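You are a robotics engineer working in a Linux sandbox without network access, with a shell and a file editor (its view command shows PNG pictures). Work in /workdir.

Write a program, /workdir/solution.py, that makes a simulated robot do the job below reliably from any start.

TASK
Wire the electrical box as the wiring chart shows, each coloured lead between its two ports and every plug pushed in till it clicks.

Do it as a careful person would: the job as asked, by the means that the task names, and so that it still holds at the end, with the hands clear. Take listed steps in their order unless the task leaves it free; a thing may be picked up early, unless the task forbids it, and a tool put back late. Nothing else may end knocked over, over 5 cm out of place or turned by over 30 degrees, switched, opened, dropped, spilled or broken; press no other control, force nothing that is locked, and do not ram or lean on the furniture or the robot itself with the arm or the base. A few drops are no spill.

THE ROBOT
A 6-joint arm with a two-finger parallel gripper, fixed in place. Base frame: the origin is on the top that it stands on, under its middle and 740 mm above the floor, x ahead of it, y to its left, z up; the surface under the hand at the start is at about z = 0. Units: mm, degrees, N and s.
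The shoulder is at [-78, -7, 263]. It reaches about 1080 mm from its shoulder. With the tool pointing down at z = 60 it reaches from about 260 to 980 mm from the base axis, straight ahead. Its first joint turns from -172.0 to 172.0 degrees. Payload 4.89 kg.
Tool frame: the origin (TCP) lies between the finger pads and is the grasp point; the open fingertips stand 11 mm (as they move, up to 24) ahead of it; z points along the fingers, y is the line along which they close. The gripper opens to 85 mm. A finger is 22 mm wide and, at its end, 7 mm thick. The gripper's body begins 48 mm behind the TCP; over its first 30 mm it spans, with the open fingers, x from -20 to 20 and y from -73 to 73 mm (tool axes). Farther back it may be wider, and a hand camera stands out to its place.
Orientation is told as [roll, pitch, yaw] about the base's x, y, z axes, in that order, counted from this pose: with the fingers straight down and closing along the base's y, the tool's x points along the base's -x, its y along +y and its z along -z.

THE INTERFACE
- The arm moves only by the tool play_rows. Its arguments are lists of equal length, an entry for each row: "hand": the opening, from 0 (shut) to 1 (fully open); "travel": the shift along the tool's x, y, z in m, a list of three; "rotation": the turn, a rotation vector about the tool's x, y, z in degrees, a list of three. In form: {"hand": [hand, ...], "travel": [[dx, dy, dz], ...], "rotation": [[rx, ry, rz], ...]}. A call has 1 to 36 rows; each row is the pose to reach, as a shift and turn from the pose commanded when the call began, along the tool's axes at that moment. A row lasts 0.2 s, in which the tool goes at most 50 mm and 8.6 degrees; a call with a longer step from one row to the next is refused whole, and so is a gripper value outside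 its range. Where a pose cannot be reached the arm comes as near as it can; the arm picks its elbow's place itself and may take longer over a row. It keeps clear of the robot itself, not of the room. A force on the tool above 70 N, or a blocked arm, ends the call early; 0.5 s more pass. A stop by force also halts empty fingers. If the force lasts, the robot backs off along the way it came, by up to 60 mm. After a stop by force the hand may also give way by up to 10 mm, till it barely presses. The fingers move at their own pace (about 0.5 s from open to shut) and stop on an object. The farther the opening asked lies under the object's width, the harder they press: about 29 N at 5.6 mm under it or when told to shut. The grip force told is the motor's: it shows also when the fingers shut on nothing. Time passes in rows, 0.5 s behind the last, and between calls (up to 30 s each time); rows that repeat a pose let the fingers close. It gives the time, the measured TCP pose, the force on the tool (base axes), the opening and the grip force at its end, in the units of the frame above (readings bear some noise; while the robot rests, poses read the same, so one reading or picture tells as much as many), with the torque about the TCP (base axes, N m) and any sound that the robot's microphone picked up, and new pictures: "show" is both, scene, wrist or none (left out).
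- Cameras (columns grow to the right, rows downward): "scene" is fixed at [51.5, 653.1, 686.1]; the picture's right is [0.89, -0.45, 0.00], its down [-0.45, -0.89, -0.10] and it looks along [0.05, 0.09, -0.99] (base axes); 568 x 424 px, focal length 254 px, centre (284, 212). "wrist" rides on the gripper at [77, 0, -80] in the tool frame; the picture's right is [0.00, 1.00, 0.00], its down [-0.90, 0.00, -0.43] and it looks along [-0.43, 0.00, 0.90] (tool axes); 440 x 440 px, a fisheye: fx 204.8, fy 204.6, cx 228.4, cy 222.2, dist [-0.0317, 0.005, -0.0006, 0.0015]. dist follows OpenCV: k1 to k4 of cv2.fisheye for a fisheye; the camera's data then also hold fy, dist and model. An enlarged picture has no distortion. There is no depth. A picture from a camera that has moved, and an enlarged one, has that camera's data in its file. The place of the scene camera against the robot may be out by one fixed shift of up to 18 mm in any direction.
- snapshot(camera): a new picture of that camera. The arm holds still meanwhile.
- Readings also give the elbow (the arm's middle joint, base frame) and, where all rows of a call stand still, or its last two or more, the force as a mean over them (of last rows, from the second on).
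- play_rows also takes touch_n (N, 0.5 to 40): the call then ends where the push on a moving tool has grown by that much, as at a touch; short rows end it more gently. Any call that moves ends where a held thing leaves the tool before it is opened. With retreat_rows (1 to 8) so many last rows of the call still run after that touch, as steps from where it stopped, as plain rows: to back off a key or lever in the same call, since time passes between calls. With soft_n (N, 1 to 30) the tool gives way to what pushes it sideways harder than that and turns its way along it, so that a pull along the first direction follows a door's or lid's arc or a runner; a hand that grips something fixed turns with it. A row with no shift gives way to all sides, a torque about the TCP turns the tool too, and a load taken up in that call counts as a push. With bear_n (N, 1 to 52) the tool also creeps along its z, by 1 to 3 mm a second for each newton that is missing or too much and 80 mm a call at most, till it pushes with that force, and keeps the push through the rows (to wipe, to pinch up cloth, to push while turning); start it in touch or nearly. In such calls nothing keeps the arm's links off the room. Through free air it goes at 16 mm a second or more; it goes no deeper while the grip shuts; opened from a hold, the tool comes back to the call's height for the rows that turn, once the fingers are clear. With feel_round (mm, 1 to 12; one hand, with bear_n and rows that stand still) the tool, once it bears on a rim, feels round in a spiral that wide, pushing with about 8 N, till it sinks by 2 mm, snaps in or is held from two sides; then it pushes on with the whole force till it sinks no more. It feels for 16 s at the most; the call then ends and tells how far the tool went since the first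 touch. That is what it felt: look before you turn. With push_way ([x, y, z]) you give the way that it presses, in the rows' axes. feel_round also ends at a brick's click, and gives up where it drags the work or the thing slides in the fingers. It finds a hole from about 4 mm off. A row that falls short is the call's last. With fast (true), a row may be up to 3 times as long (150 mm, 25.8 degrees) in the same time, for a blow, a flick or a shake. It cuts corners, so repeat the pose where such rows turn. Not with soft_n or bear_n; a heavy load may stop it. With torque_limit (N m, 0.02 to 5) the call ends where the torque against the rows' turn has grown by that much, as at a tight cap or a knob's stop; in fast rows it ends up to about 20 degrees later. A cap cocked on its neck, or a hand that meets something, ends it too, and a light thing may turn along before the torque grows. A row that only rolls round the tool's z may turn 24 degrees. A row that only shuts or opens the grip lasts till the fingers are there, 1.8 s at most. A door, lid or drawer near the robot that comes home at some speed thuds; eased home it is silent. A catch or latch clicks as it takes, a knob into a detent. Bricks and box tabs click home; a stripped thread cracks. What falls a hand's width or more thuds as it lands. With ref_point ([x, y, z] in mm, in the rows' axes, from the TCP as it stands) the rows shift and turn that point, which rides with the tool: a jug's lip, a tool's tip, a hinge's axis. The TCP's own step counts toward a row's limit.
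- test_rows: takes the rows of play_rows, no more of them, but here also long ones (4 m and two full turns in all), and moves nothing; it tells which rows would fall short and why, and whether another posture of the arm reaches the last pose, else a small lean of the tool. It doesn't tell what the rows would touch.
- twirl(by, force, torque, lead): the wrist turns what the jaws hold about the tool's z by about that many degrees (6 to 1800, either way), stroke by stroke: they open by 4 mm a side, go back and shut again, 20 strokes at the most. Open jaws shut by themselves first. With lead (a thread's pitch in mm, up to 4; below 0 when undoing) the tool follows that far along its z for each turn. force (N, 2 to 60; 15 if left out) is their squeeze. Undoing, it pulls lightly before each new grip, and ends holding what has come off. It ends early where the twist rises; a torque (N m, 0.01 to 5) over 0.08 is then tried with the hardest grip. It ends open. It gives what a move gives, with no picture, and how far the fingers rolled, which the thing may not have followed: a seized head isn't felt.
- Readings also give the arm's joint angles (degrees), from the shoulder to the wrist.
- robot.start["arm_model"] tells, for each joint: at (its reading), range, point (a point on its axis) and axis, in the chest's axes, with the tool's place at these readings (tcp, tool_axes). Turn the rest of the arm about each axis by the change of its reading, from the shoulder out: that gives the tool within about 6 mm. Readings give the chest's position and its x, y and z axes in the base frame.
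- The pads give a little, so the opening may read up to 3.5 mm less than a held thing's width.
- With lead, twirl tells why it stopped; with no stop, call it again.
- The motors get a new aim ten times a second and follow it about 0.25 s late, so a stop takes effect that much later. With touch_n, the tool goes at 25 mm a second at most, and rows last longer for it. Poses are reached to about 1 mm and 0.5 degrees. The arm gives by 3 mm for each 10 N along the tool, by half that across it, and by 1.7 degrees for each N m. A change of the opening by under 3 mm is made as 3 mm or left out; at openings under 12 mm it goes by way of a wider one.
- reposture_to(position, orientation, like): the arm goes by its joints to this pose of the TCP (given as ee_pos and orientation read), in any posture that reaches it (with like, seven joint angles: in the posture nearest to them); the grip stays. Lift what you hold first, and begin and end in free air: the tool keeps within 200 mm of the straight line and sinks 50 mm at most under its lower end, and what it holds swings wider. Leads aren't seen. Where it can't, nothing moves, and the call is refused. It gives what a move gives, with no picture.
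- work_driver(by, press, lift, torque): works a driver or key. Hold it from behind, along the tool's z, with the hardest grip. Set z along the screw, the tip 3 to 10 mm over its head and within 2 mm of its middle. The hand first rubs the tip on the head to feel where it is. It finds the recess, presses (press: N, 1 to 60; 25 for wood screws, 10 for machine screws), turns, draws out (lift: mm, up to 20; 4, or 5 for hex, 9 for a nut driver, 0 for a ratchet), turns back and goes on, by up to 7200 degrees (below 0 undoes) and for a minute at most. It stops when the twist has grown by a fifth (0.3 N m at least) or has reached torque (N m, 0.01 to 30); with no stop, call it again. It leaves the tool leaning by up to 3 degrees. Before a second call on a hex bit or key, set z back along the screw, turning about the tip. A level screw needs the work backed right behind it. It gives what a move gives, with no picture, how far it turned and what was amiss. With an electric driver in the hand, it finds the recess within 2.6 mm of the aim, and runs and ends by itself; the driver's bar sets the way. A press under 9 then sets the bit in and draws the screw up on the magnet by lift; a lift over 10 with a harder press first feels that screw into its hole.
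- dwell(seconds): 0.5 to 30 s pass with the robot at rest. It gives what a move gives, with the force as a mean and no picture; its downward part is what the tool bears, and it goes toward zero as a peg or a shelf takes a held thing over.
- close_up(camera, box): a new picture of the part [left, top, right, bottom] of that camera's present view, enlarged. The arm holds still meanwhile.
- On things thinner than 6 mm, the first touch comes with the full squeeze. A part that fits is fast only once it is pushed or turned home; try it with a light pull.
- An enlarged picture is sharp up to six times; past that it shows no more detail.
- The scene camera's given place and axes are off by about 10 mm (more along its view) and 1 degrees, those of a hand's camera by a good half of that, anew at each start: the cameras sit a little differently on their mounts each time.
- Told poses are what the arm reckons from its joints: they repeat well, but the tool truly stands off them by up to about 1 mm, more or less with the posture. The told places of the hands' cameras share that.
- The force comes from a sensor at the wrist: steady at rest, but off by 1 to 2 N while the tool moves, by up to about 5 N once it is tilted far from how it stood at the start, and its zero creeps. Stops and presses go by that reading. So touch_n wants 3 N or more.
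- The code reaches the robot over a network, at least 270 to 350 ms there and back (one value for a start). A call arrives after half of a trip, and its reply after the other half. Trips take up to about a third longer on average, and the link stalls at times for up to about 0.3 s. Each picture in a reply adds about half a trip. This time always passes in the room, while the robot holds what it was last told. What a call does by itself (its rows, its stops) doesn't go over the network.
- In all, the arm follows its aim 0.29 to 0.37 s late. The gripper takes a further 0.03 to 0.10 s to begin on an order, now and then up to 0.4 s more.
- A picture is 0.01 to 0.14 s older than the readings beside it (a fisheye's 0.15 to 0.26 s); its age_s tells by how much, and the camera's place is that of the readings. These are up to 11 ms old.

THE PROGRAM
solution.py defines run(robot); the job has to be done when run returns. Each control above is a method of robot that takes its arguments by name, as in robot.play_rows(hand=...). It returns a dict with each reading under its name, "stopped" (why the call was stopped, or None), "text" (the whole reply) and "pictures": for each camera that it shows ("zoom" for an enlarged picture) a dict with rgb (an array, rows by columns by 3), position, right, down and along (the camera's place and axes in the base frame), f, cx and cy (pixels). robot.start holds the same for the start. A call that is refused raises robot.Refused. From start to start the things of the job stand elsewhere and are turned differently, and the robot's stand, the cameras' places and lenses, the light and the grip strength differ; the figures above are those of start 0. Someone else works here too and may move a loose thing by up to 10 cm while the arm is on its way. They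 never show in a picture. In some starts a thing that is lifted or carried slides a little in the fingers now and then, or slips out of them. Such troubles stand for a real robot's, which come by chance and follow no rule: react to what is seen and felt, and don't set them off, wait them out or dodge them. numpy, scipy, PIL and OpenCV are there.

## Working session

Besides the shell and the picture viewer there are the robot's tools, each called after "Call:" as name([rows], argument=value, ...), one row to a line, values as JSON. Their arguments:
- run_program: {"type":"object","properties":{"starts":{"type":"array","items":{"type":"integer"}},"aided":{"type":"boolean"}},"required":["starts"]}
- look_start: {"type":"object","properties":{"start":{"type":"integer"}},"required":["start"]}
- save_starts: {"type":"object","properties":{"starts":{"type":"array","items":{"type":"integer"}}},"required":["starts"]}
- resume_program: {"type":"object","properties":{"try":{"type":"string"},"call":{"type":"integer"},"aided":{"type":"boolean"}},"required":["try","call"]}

Start 0 reads:
time: 0.0
ee_pos: [-103.8, 606.9, 349.6]
orientation: [0.1, 0.0, 0.1]
ft_force: [0.0, 0.0, 0.0]
torque: [0.0, 0.0, 0.0]
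grip_width: 85.2
gripper_force: 0.2
joint angles: [92.8, 17.7, 0.0, 83.5, 101.3, 90.0, 92.7]
elbow: [47.1, 128.9, 668.0]
chest position: [0.0, 0.0, 263.1]
chest axes: [[1.0, 0.0004, 0.0], [-0.0004, 1.0, 0.0], [0.0, 0.0, 1.0]]
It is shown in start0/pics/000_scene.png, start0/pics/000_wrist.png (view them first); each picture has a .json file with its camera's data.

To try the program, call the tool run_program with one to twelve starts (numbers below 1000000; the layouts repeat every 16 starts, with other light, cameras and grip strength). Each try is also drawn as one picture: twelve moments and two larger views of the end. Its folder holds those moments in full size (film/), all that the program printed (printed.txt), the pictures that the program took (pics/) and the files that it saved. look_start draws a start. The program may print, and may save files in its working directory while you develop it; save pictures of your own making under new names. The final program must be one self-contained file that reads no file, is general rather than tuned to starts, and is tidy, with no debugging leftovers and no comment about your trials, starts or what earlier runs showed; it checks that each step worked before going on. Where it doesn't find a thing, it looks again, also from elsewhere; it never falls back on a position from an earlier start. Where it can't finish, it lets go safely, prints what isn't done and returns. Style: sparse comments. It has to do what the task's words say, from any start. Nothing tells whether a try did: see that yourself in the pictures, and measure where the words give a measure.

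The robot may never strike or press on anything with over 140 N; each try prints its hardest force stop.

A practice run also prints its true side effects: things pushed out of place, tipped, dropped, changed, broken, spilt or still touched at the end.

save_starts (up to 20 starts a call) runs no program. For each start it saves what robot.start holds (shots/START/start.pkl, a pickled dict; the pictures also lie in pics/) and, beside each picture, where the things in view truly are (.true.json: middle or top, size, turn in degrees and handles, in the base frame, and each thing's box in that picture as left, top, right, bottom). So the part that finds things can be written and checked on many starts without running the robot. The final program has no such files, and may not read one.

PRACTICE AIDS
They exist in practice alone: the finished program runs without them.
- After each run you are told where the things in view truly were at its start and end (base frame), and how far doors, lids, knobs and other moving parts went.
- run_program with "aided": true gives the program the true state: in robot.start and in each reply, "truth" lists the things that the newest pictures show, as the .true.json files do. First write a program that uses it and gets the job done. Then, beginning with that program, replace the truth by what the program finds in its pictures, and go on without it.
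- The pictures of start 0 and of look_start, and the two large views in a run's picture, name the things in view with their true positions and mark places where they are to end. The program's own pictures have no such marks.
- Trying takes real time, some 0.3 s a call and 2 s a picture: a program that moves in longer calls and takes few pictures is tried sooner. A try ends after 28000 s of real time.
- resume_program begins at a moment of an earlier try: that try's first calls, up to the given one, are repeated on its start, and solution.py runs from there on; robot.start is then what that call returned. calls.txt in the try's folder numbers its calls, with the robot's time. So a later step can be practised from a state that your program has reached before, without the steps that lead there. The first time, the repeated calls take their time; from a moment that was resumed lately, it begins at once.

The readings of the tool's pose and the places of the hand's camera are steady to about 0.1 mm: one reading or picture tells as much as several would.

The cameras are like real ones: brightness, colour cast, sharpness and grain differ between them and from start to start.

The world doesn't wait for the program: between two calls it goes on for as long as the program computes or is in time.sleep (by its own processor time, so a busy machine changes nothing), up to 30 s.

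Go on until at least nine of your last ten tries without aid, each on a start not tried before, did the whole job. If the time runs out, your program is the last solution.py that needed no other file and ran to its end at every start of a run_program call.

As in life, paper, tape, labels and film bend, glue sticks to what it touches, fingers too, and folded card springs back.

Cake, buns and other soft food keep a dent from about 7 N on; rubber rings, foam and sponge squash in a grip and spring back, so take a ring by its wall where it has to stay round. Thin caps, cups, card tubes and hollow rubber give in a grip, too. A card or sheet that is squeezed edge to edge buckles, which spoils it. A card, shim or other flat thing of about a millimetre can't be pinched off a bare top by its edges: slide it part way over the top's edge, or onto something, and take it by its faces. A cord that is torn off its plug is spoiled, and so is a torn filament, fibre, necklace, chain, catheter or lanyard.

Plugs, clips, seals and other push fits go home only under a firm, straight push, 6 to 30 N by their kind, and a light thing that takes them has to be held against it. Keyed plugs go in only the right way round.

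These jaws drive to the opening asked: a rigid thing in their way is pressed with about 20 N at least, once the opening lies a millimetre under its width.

```bash
cd /workdir && ls -laR . | head -50 && cat start0/pics/*.json; nproc; free -g; python3 -c "import cv2, numpy, scipy; print(cv2.__version__, numpy.__version__, scipy.__version__)"
```

```text
.:
total 16
drwxr-xr-x  4 agent agent 4096 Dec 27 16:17 .
drwxr-xr-x 22 root  root  4096 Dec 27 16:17 ..
drwxr-xr-x  2 agent agent 4096 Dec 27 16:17 pics
drwxr-xr-x  3 agent agent 4096 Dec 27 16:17 start0

./pics:
total 8
drwxr-xr-x 2 agent agent 4096 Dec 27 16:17 .
drwxr-xr-x 4 agent agent 4096 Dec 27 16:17 ..

./start0:
total 12
drwxr-xr-x 3 agent agent 4096 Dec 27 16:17 .
drwxr-xr-x 4 agent agent 4096 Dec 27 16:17 ..
drwxr-xr-x 2 agent agent 4096 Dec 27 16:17 pics

./start0/pics:
total 600
drwxr-xr-x 2 agent agent   4096 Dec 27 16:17 .
drwxr-xr-x 3 agent agent   4096 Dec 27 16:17 ..
-rw-r--r-- 1 agent agent    193 Jan  1  1970 000_scene.json
-rw-r--r-- 1 agent agent 331442 Jan  1  1970 000_scene.png
-rw-r--r-- 1 agent agent    265 Jan  1  1970 000_wrist.json
-rw-r--r-- 1 agent agent 263191 Jan  1  1970 000_wrist.png
{"position": [51.5, 653.1, 686.1], "right": [0.8927, -0.4506, 0.0], "down": [-0.4481, -0.888, -0.1035], "along": [0.0466, 0.0924, -0.9946], "f": 253.7, "cx": 284.0, "cy": 212.0, "age_s": 0.099}{"position": [-180.6, 606.0, 429.9], "right": [-0.0003, 1.0, 0.0005], "down": [0.9028, 0.0001, 0.43], "along": [0.43, 0.0006, -0.9029], "f": 204.8, "cx": 228.4, "cy": 222.2, "fy": 204.6, "dist": [-0.0317, 0.005, -0.0006, 0.0015], "model": "fisheye", "age_s": 0.186}2
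               total        used        free      shared  buff/cache   available
Mem:               3           0           3           0           0           3
Swap:              0           0           0
4.12.0 2.3.5 1.16.1
```

View /workdir/start0/pics/000_scene.png

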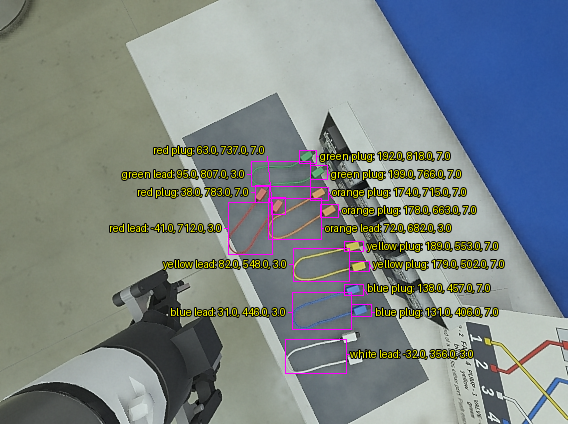

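View /workdir/start0/pics/000_wrist.png

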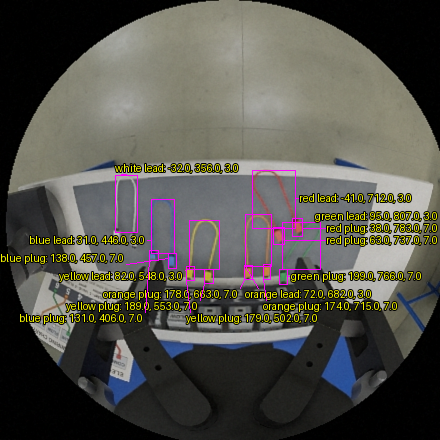

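Call:
save_starts(starts=[0,1,2,3,4,5,6,7,8,9,10,11,12,13,14,15])

```text
shots/0: start.pkl, pics/000_scene.true.json, pics/000_wrist.true.json
shots/1: start.pkl, pics/000_scene.true.json, pics/000_wrist.true.json
shots/2: start.pkl, pics/000_scene.true.json, pics/000_wrist.true.json
shots/3: start.pkl, pics/000_scene.true.json, pics/000_wrist.true.json
shots/4: start.pkl, pics/000_scene.true.json, pics/000_wrist.true.json
shots/5: start.pkl, pics/000_scene.true.json, pics/000_wrist.true.json
shots/6: start.pkl, pics/000_scene.true.json, pics/000_wrist.true.json
shots/7: start.pkl, pics/000_scene.true.json, pics/000_wrist.true.json
shots/8: start.pkl, pics/000_scene.true.json, pics/000_wrist.true.json
shots/9: start.pkl, pics/000_scene.true.json, pics/000_wrist.true.json
shots/10: start.pkl, pics/000_scene.true.json, pics/000_wrist.true.json
shots/11: start.pkl, pics/000_scene.true.json, pics/000_wrist.true.json
shots/12: start.pkl, pics/000_scene.true.json, pics/000_wrist.true.json
shots/13: start.pkl, pics/000_scene.true.json, pics/000_wrist.true.json
shots/14: start.pkl, pics/000_scene.true.json, pics/000_wrist.true.json
shots/15: start.pkl, pics/000_scene.true.json, pics/000_wrist.true.json
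```

Call:
look_start(start=1)

```text
time: 0.0
ee_pos: [613.1, -93.0, 366.2]
orientation: [0.0, 0.0, 0.0]
ft_force: [0.0, 0.0, 0.0]
torque: [0.0, 0.0, 0.0]
grip_width: 85.2
gripper_force: 0.0
joint angles: [-23.4, 8.1, 0.0, 93.0, 101.1, 90.0, -23.4]
elbow: [118.0, -16.9, 683.9]
chest position: [0.0, 0.1, 263.1]
chest axes: [[1.0, 0.0, 0.0], [0.0, 1.0, 0.0], [0.0, 0.0, 1.0]]
pictures: runs/002_start1/pics/000_scene.png, runs/002_start1/pics/000_wrist.png
```

```bash
cd /workdir && ls -R shots/0 runs; cat shots/0/pics/000_scene.true.json; echo; cat shots/0/pics/000_wrist.true.json; python3 -c "
import pickle
s=pickle.load(open('shots/0/start.pkl','rb'))
for k,v in s.items():
    if k=='pictures':
        for c,p in v.items():
            print(c,{kk:(vv if kk!='rgb' else vv.shape) for kk,vv in p.items()})
    else: print(k,v)
"
```

```text
runs:
002_start1

runs/002_start1:
pics

runs/002_start1/pics:
000_scene.json
000_scene.png
000_wrist.json
000_wrist.png

shots/0:
pics
start.pkl

shots/0/pics:
000_scene.json
000_scene.png
000_scene.true.json
000_wrist.json
000_wrist.png
000_wrist.true.json
{"time_s": 0.0, "things": [{"name": "green lead", "centre": [95.0, 807.0, 3.0], "corners": [[32.0, 818.0, 2.0], [172.0, 763.0, 7.0], [165.0, 814.0, 7.0], [45.0, 847.0, 2.0]], "top_z": 7.0, "box": [251, 161, 310, 186]}, {"name": "green plug", "centre": [192.0, 818.0, 7.0], "size": [18.0, 14.0, 43.0], "yaw": -82.0, "tilt": 90, "foot_top_z": [0.0, 14.0], "box": [299, 150, 316, 163]}, {"name": "green plug", "centre": [199.0, 766.0, 7.0], "size": [18.0, 14.0, 43.0], "yaw": -82.0, "tilt": 90, "foot_top_z": [0.0, 14.0], "box": [310, 165, 327, 179]}, {"name": "red lead", "centre": [-41.0, 712.0, 3.0], "corners": [[-99.0, 703.0, 2.0], [-82.0, 667.0, 2.0], [38.0, 724.0, 7.0], [14.0, 770.0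, 7.0]], "top_z": 7.0, "box": [228, 202, 272, 254]}, {"name": "red plug", "centre": [38.0, 783.0, 7.0], "size": [18.0, 14.0, 43.0], "yaw": -62.0, "tilt": 90, "foot_top_z": [0.0, 14.0], "box": [255, 185, 269, 202]}, {"name": "red plug", "centre": [63.0, 737.0, 7.0], "size": [18.0, 14.0, 43.0], "yaw": -62.0, "tilt": 90, "foot_top_z": [0.0, 14.0], "box": [271, 197, 285, 214]}, {"name": "orange lead", "centre": [72.0, 682.0, 3.0], "corners": [[16.0, 698.0, 2.0], [16.0, 662.0, 2.0], [150.0, 661.0, 7.0], [147.0, 713.0, 7.0]], "top_z": 7.0, "box": [268, 198, 321, 239]}, {"name": "orange plug", "centre": [174.0, 715.0, 7.0], "size": [18.0, 14.0, 43.0], "yaw": -86.0, "tilt": 90, "foot_top_z": [0.0, 14.0], "box": [310, 187, 328, 200]}, {"name": "orange plug", "centre": [178.0, 663.0, 7.0], "size": [18.0, 14.0, 43.0], "yaw": -86.0, "tilt": 90, "foot_top_z": [0.0, 14.0], "box": [320, 204, 338, 217]}, {"name": "yellow lead", "centre": [82.0, 548.0, 3.0], "corners": [[22.0, 543.0, 2.0], [152.0, 507.0, 7.0], [162.0, 558.0, 7.0], [29.0, 575.0, 2.0]], "top_z": 7.0, "box": [293, 248, 349, 281]}, {"name": "yellow plug", "centre": [189.0, 553.0, 7.0], "size": [18.0, 14.0, 43.0], "yaw": -102.0, "tilt": 90, "foot_top_z": [0.0, 14.0], "box": [344, 241, 363, 251]}, {"name": "yellow plug", "centre": [179.0, 502.0, 7.0], "size": [18.0, 14.0, 43.0], "yaw": -101.0, "tilt": 90, "foot_top_z": [0.0, 14.0], "box": [349, 261, 369, 271]}, {"name": "blue lead", "centre": [31.0, 446.0, 3.0], "corners": [[-31.0, 436.0, 2.0], [104.0, 410.0, 7.0], [111.0, 461.0, 7.0], [-26.0, 473.0, 2.0]], "top_z": 7.0, "box": [292, 292, 351, 329]}, {"name": "blue plug", "centre": [138.0, 457.0, 7.0], "size": [18.0, 14.0, 43.0], "yaw": -98.0, "tilt": 90, "foot_top_z": [0.0, 14.0], "box": [344, 284, 363, 295]}, {"name": "blue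 plug", "centre": [131.0, 406.0, 7.0], "size": [18.0, 14.0, 43.0], "yaw": -98.0, "tilt": 90, "foot_top_z": [0.0, 14.0], "box": [351, 304, 371, 316]}, {"name": "white lead", "centre": [-32.0, 356.0, 3.0], "corners": [[-95.0, 351.0, 2.0], [38.0, 314.0, 7.0], [49.0, 365.0, 7.0], [-90.0, 384.0, 2.0]], "top_z": 7.0, "box": [285, 339, 346, 373]}]}
{"time_s": 0.0, "things": [{"name": "green lead", "centre": [95.0, 807.0, 3.0], "corners": [[32.0, 818.0, 2.0], [172.0, 763.0, 7.0], [165.0, 814.0, 7.0], [45.0, 847.0, 2.0]], "top_z": 7.0, "box": [282, 222, 320, 269]}, {"name": "green plug", "centre": [192.0, 818.0, 7.0], "size": [18.0, 14.0, 43.0], "yaw": -82.0, "tilt": 90, "foot_top_z": [0.0, 14.0]}, {"name": "green plug", "centre": [199.0, 766.0, 7.0], "size": [18.0, 14.0, 43.0], "yaw": -82.0, "tilt": 90, "foot_top_z": [0.0, 14.0], "box": [279, 269, 287, 284]}, {"name": "red lead", "centre": [-41.0, 712.0, 3.0], "corners": [[-99.0, 703.0, 2.0], [-82.0, 667.0, 2.0], [38.0, 724.0, 7.0], [14.0, 770.0, 7.0]], "top_z": 7.0, "box": [252, 170, 295, 228]}, {"name": "red plug", "centre": [38.0, 783.0, 7.0], "size": [18.0, 14.0, 43.0], "yaw": -62.0, "tilt": 90, "foot_top_z": [0.0, 14.0], "box": [292, 218, 302, 236]}, {"name": "red plug", "centre": [63.0, 737.0, 7.0], "size": [18.0, 14.0, 43.0], "yaw": -62.0, "tilt": 90, "foot_top_z": [0.0, 14.0], "box": [273, 227, 284, 244]}, {"name": "orange lead", "centre": [72.0, 682.0, 3.0], "corners": [[16.0, 698.0, 2.0], [16.0, 662.0, 2.0], [150.0, 661.0, 7.0], [147.0, 713.0, 7.0]], "top_z": 7.0, "box": [245, 214, 271, 266]}, {"name": "orange plug", "centre": [174.0, 715.0, 7.0], "size": [18.0, 14.0, 43.0], "yaw": -86.0, "tilt": 90, "foot_top_z": [0.0, 14.0], "box": [263, 264, 270, 279]}, {"name": "orange plug", "centre": [178.0, 663.0, 7.0], "size":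 [18.0, 14.0, 43.0], "yaw": -86.0, "tilt": 90, "foot_top_z": [0.0, 14.0], "box": [244, 265, 252, 279]}, {"name": "yellow lead", "centre": [82.0, 548.0, 3.0], "corners": [[22.0, 543.0, 2.0], [152.0, 507.0, 7.0], [162.0, 558.0, 7.0], [29.0, 575.0, 2.0]], "top_z": 7.0, "box": [189, 220, 219, 269]}, {"name": "yellow plug", "centre": [189.0, 553.0, 7.0], "size": [18.0, 14.0, 43.0], "yaw": -102.0, "tilt": 90, "foot_top_z": [0.0, 14.0], "box": [204, 269, 213, 283]}, {"name": "yellow plug", "centre": [179.0, 502.0, 7.0], "size": [18.0, 14.0, 43.0], "yaw": -101.0, "tilt": 90, "foot_top_z": [0.0, 14.0], "box": [186, 266, 194, 280]}, {"name": "blue lead", "centre": [31.0, 446.0, 3.0], "corners": [[-31.0, 436.0, 2.0], [104.0, 410.0, 7.0], [111.0, 461.0, 7.0], [-26.0, 473.0, 2.0]], "top_z": 7.0, "box": [151, 199, 174, 253]}, {"name": "blue plug", "centre": [138.0, 457.0, 7.0], "size": [18.0, 14.0, 43.0], "yaw": -98.0, "tilt": 90, "foot_top_z": [0.0, 14.0], "box": [168, 253, 176, 268]}, {"name": "blue plug", "centre": [131.0, 406.0, 7.0], "size": [18.0, 14.0, 43.0], "yaw": -98.0, "tilt": 90, "foot_top_z": [0.0, 14.0], "box": [149, 250, 158, 260]}, {"name": "white lead", "centre": [-32.0, 356.0, 3.0], "corners": [[-95.0, 351.0, 2.0], [38.0, 314.0, 7.0], [49.0, 365.0, 7.0], [-90.0, 384.0, 2.0]], "top_z": 7.0, "box": [115, 175, 137, 232]}]}stopped None
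text time: 0.0
ee_pos: [-103.8, 606.9, 349.6]
orientation: [0.1, 0.0, 0.1]
ft_force: [0.0, 0.0, 0.0]
torque: [0.0, 0.0, 0.0]
grip_width: 85.2
gripper_force: 0.2
joint angles: [92.8, 17.7, 0.0, 83.5, 101.3, 90.0, 92.7]
elbow: [47.1, 128.9, 668.0]
chest position: [0.0, 0.0, 263.1]
chest axes: [[1.0, 0.0004, 0.0], [-0.0004, 1.0, 0.0], [0.0, 0.0, 1.0]]
time 0.0
ee_pos [-103.8, 606.9, 349.6]
orientation [0.1, 0.0, 0.1]
ft_force [0.0, 0.0, 0.0]
torque [0.0, 0.0, 0.0]
grip_width 85.2
gripper_force 0.2
joint angles [92.8, 17.7, 0.0, 83.5, 101.3, 90.0, 92.7]
elbow [47.1, 128.9, 668.0]
chest position [0.0, 0.0, 263.1]
chest axes [[1.0, 0.0004, 0.0], [-0.0004, 1.0, 0.0], [0.0, 0.0, 1.0]]
scene {'position': array([ 51.5, 653.1, 686.1]), 'right': array([ 0.8927, -0.4506,  0.    ]), 'down': array([-0.4481, -0.888 , -0.1035]), 'along': array([ 0.0466,  0.0924, -0.9946]), 'f': 253.7, 'cx': 284.0, 'cy': 212.0, 'age_s': 0.099, 'rgb': (424, 568, 3)}
wrist {'position': array([-180.6,  606. ,  429.9]), 'right': array([-3.e-04,  1.e+00,  5.e-04]), 'down': array([9.028e-01, 1.000e-04, 4.300e-01]), 'along': array([ 4.300e-01,  6.000e-04, -9.029e-01]), 'f': 204.8, 'cx': 228.4, 'cy': 222.2, 'fy': 204.6, 'dist': array([-0.0317,  0.005 , -0.0006,  0.0015]), 'model': 'fisheye', 'age_s': 0.186, 'rgb': (440, 440, 3)}
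arm_model {'at': [92.78, 17.71, 0.0, 83.52, 101.29, 90.01, 92.72], 'range': [[-170.0, 170.0], [-95.0, 112.0], [0.0, 0.0], [2.0, 164.0], [-66.0, 273.0], [-170.0, 170.0], [-175.0, 175.0]], 'point': [[60.0, 0.0, 0.0], [-77.8, -6.7, 0.0], [-77.8, -6.7, 0.0], [46.7, 128.8, 404.9], [28.1, 512.8, 328.5], [-98.7, 506.7, 328.5], [-103.6, 606.7, 228.6]], 'axis': [[0.0, 0.0, 1.0], [-0.9988, -0.0485, 0.0], [0.0, 0.0, 0.0], [-0.9988, -0.0485, 0.0], [0.9988, 0.0485, 0.0], [0.0485, -0.9988, -0.001], [0.0001, 0.001, -1.0]], 'slides': [False, False, False, False, False, False, False], 'tcp': [-103.6, 606.8, 86.6], 'tool_axes': [[-1.0, -0.0009, -0.0001], [-0.0009, 1.0, 0.001], [0.0001, 0.001, -1.0]]}
```

View /workdir/runs/002_start1/pics/000_scene.png

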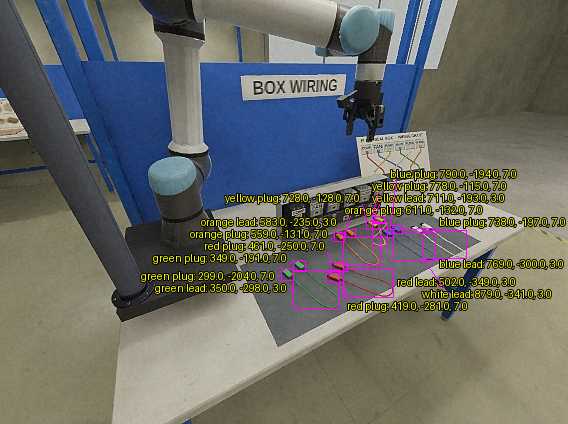

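View /workdir/runs/002_start1/pics/000_wrist.png

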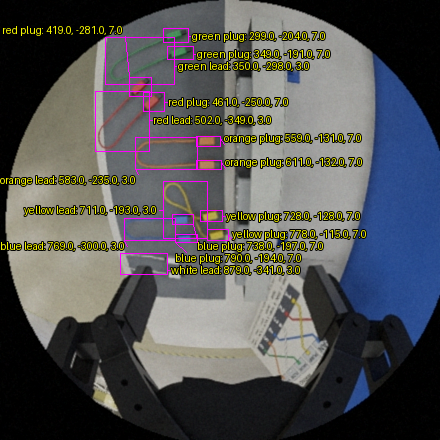

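```bash
cd /workdir && mkdir -p v && cat > mont.py <<'E'
import pickle, numpy as np, cv2
for cam in ['scene','wrist']:
  for h in range(2):
    ims=[]
    for i in range(8*h,8*h+8):
        s=pickle.load(open(f'shots/{i}/start.pkl','rb'))
        im=s['pictures'][cam]['rgb'][:,:,::-1].copy()
        cv2.putText(im,str(i),(5,25),0,0.9,(0,255,255),2)
        ims.append(im)
    ims.append(ims[0]*0)
    H=max(i.shape[0] for i in ims);W=max(i.shape[1] for i in ims)
    ims=[cv2.copyMakeBorder(i,0,H-i.shape[0],0,W-i.shape[1],0) for i in ims]
    m=np.vstack([np.hstack(ims[3*r:3*r+3]) for r in range(3)])
    cv2.imwrite(f'v/m_{cam}{h}.png',m)
for i in range(16):
    s=pickle.load(open(f'shots/{i}/start.pkl','rb'))
    p=s['pictures']['scene'];w=s['pictures']['wrist']
    print(i,s['ee_pos'],s['orientation'],s['joint angles'],p['position'],p['f'],p['rgb'].shape,'|',w['f'],w['cx'],w['cy'],w['rgb'].shape,w.get('model'),np.round(w['position']-s['ee_pos'],1),w['along'])
E
python3 mont.py
```

```text
0 [-103.8, 606.9, 349.6] [0.1, 0.0, 0.1] [92.8, 17.7, 0.0, 83.5, 101.3, 90.0, 92.7] [ 51.5 653.1 686.1] 253.7 (424, 568, 3) | 204.8 228.4 222.2 (440, 440, 3) fisheye [-76.8  -0.9  80.3] [ 4.300e-01  6.000e-04 -9.029e-01]
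1 [613.1, -93.0, 366.2] [0.0, 0.0, 0.0] [-23.4, 8.1, 0.0, 93.0, 101.1, 90.0, -23.4] [  63.2 -625.   541.8] 230.3 (424, 568, 3) | 204.8 228.4 222.2 (440, 440, 3) fisheye [-77.2  -0.5  80.1] [ 4.296e-01 -9.000e-04 -9.030e-01]
2 [519.4, 79.8, 421.4] [-0.1, 0.0, 0.0] [-6.8, -6.1, 0.0, 99.3, 93.3, 90.1, -6.8] [226.  477.2 695.8] 280.4 (424, 568, 3) | 204.8 228.4 222.2 (440, 440, 3) fisheye [-77.6  -0.1  80.3] [ 4.307e-01 -2.000e-04 -9.025e-01]
3 [477.7, 67.4, 314.2] [0.0, 0.1, 0.4] [-9.3, -9.4, 0.0, 118.1, 108.6, 90.0, -9.7] [232.  629.8 695.7] 275.3 (424, 568, 3) | 204.8 228.4 222.2 (440, 440, 3) fisheye [-76.9  -1.2  80.4] [ 0.427   0.0034 -0.9042]
4 [456.0, 375.4, 389.6] [0.1, 0.2, -0.2] [29.2, 5.6, 0.0, 92.4, 97.8, 89.8, 29.4] [ 408.8 -472.   543.9] 276.1 (424, 568, 3) | 204.8 228.4 222.2 (440, 440, 3) fisheye [-76.9   0.7  80.2] [ 4.277e-01  6.000e-04 -9.040e-01]
5 [560.3, 78.9, 367.5] [0.0, 0.0, 0.0] [-6.4, 0.6, 0.0, 101.0, 101.5, 90.0, -6.4] [415.2 627.2 700.5] 231.6 (424, 568, 3) | 204.8 228.4 222.2 (440, 440, 3) fisheye [-76.7  -0.3  80. ] [ 4.313e-01 -3.000e-04 -9.022e-01]
6 [369.2, 240.9, 330.9] [0.0, 0.0, -0.1] [17.9, -15.1, 0.0, 119.9, 104.9, 90.0, 18.0] [ 403.  -619.6  546.4] 269.3 (424, 568, 3) | 204.8 228.4 222.2 (440, 440, 3) fisheye [-75.6   0.4  77.9] [ 4.296e-01  5.000e-04 -9.030e-01]
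7 [-180.6, 576.9, 366.7] [-0.1, 0.0, 0.0] [100.3, 16.9, 0.0, 82.0, 98.9, 90.0, 100.2] [206.6 656.6 689.5] 232.2 (424, 568, 3) | 204.8 228.4 222.2 (440, 440, 3) fisheye [-76.4   0.3  80.5] [ 4.318e-01 -2.000e-04 -9.019e-01]
8 [408.2, 297.9, 347.0] [0.0, 0.1, 0.1] [23.5, -5.6, 0.0, 109.9, 104.3, 89.9, 23.4] [ 61.  498.1 687.9] 213.1 (424, 568, 3) | 204.8 228.4 222.2 (440, 440, 3) fisheye [-77.3   0.1  80.2] [ 0.4294  0.0018 -0.9031]
9 [417.6, 316.3, 369.4] [0.0, 0.1, 0.0] [25.2, -3.5, 0.0, 104.6, 101.1, 90.0, 25.2] [224.5 492.  687.2] 254.1 (424, 568, 3) | 204.8 228.4 222.2 (440, 440, 3) fisheye [-77.3  -0.1  80.4] [ 0.4294 -0.     -0.9031]
10 [52.0, -526.6, 414.1] [0.0, 0.0, 0.1] [-105.6, 2.5, 0.0, 92.1, 94.7, 90.0, -105.6] [ 386.  -504.2  689.3] 190.3 (424, 568, 3) | 204.8 228.4 222.2 (440, 440, 3) fisheye [-76.2   0.1  80.2] [ 0.4307 -0.0011 -0.9025]
11 [577.5, -164.3, 344.1] [0.0, 0.0, 0.0] [-31.9, 6.3, 0.0, 98.4, 104.7, 90.0, -31.9] [ 401.8 -636.   689. ] 207.6 (424, 568, 3) | 204.8 228.4 222.2 (440, 440, 3) fisheye [-77.1   0.3  80.2] [ 0.4308 -0.0013 -0.9024]
12 [434.4, 212.4, 370.8] [0.0, -0.1, 0.0] [11.5, -10.5, 0.0, 110.5, 100.1, 90.0, 11.4] [412.3 626.1 539.7] 261.9 (424, 568, 3) | 204.8 228.4 222.2 (440, 440, 3) fisheye [-77.2  -0.3  79.9] [ 4.301e-01  4.000e-04 -9.028e-01]
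13 [-205.3, 511.9, 327.6] [0.0, 0.0, 0.0] [104.0, 11.5, 0.0, 94.7, 106.2, 90.0, 104.0] [207.  495.3 688.9] 237.8 (424, 568, 3) | 204.8 228.4 222.2 (440, 440, 3) fisheye [-76.7   0.4  80.4] [ 0.4308 -0.0013 -0.9025]
14 [435.0, -63.2, 360.7] [0.0, 0.0, 0.0] [-30.2, -17.9, 0.0, 117.4, 99.5, 90.0, -30.2] [  66.6 -628.   700.7] 244.9 (424, 568, 3) | 204.8 228.4 222.2 (440, 440, 3) fisheye [-76.4  -0.3  80.1] [ 4.310e-01  1.000e-04 -9.024e-01]
15 [537.0, 83.4, 341.1] [0.0, -0.1, 0.0] [-6.2, -1.7, 0.0, 107.2, 105.6, 90.0, -6.2] [ 412.7 -480.7  535.4] 224.0 (424, 568, 3) | 204.8 228.4 222.2 (440, 440, 3) fisheye [-76.9   0.4  79.9] [ 4.301e-01 -6.000e-04 -9.028e-01]
```

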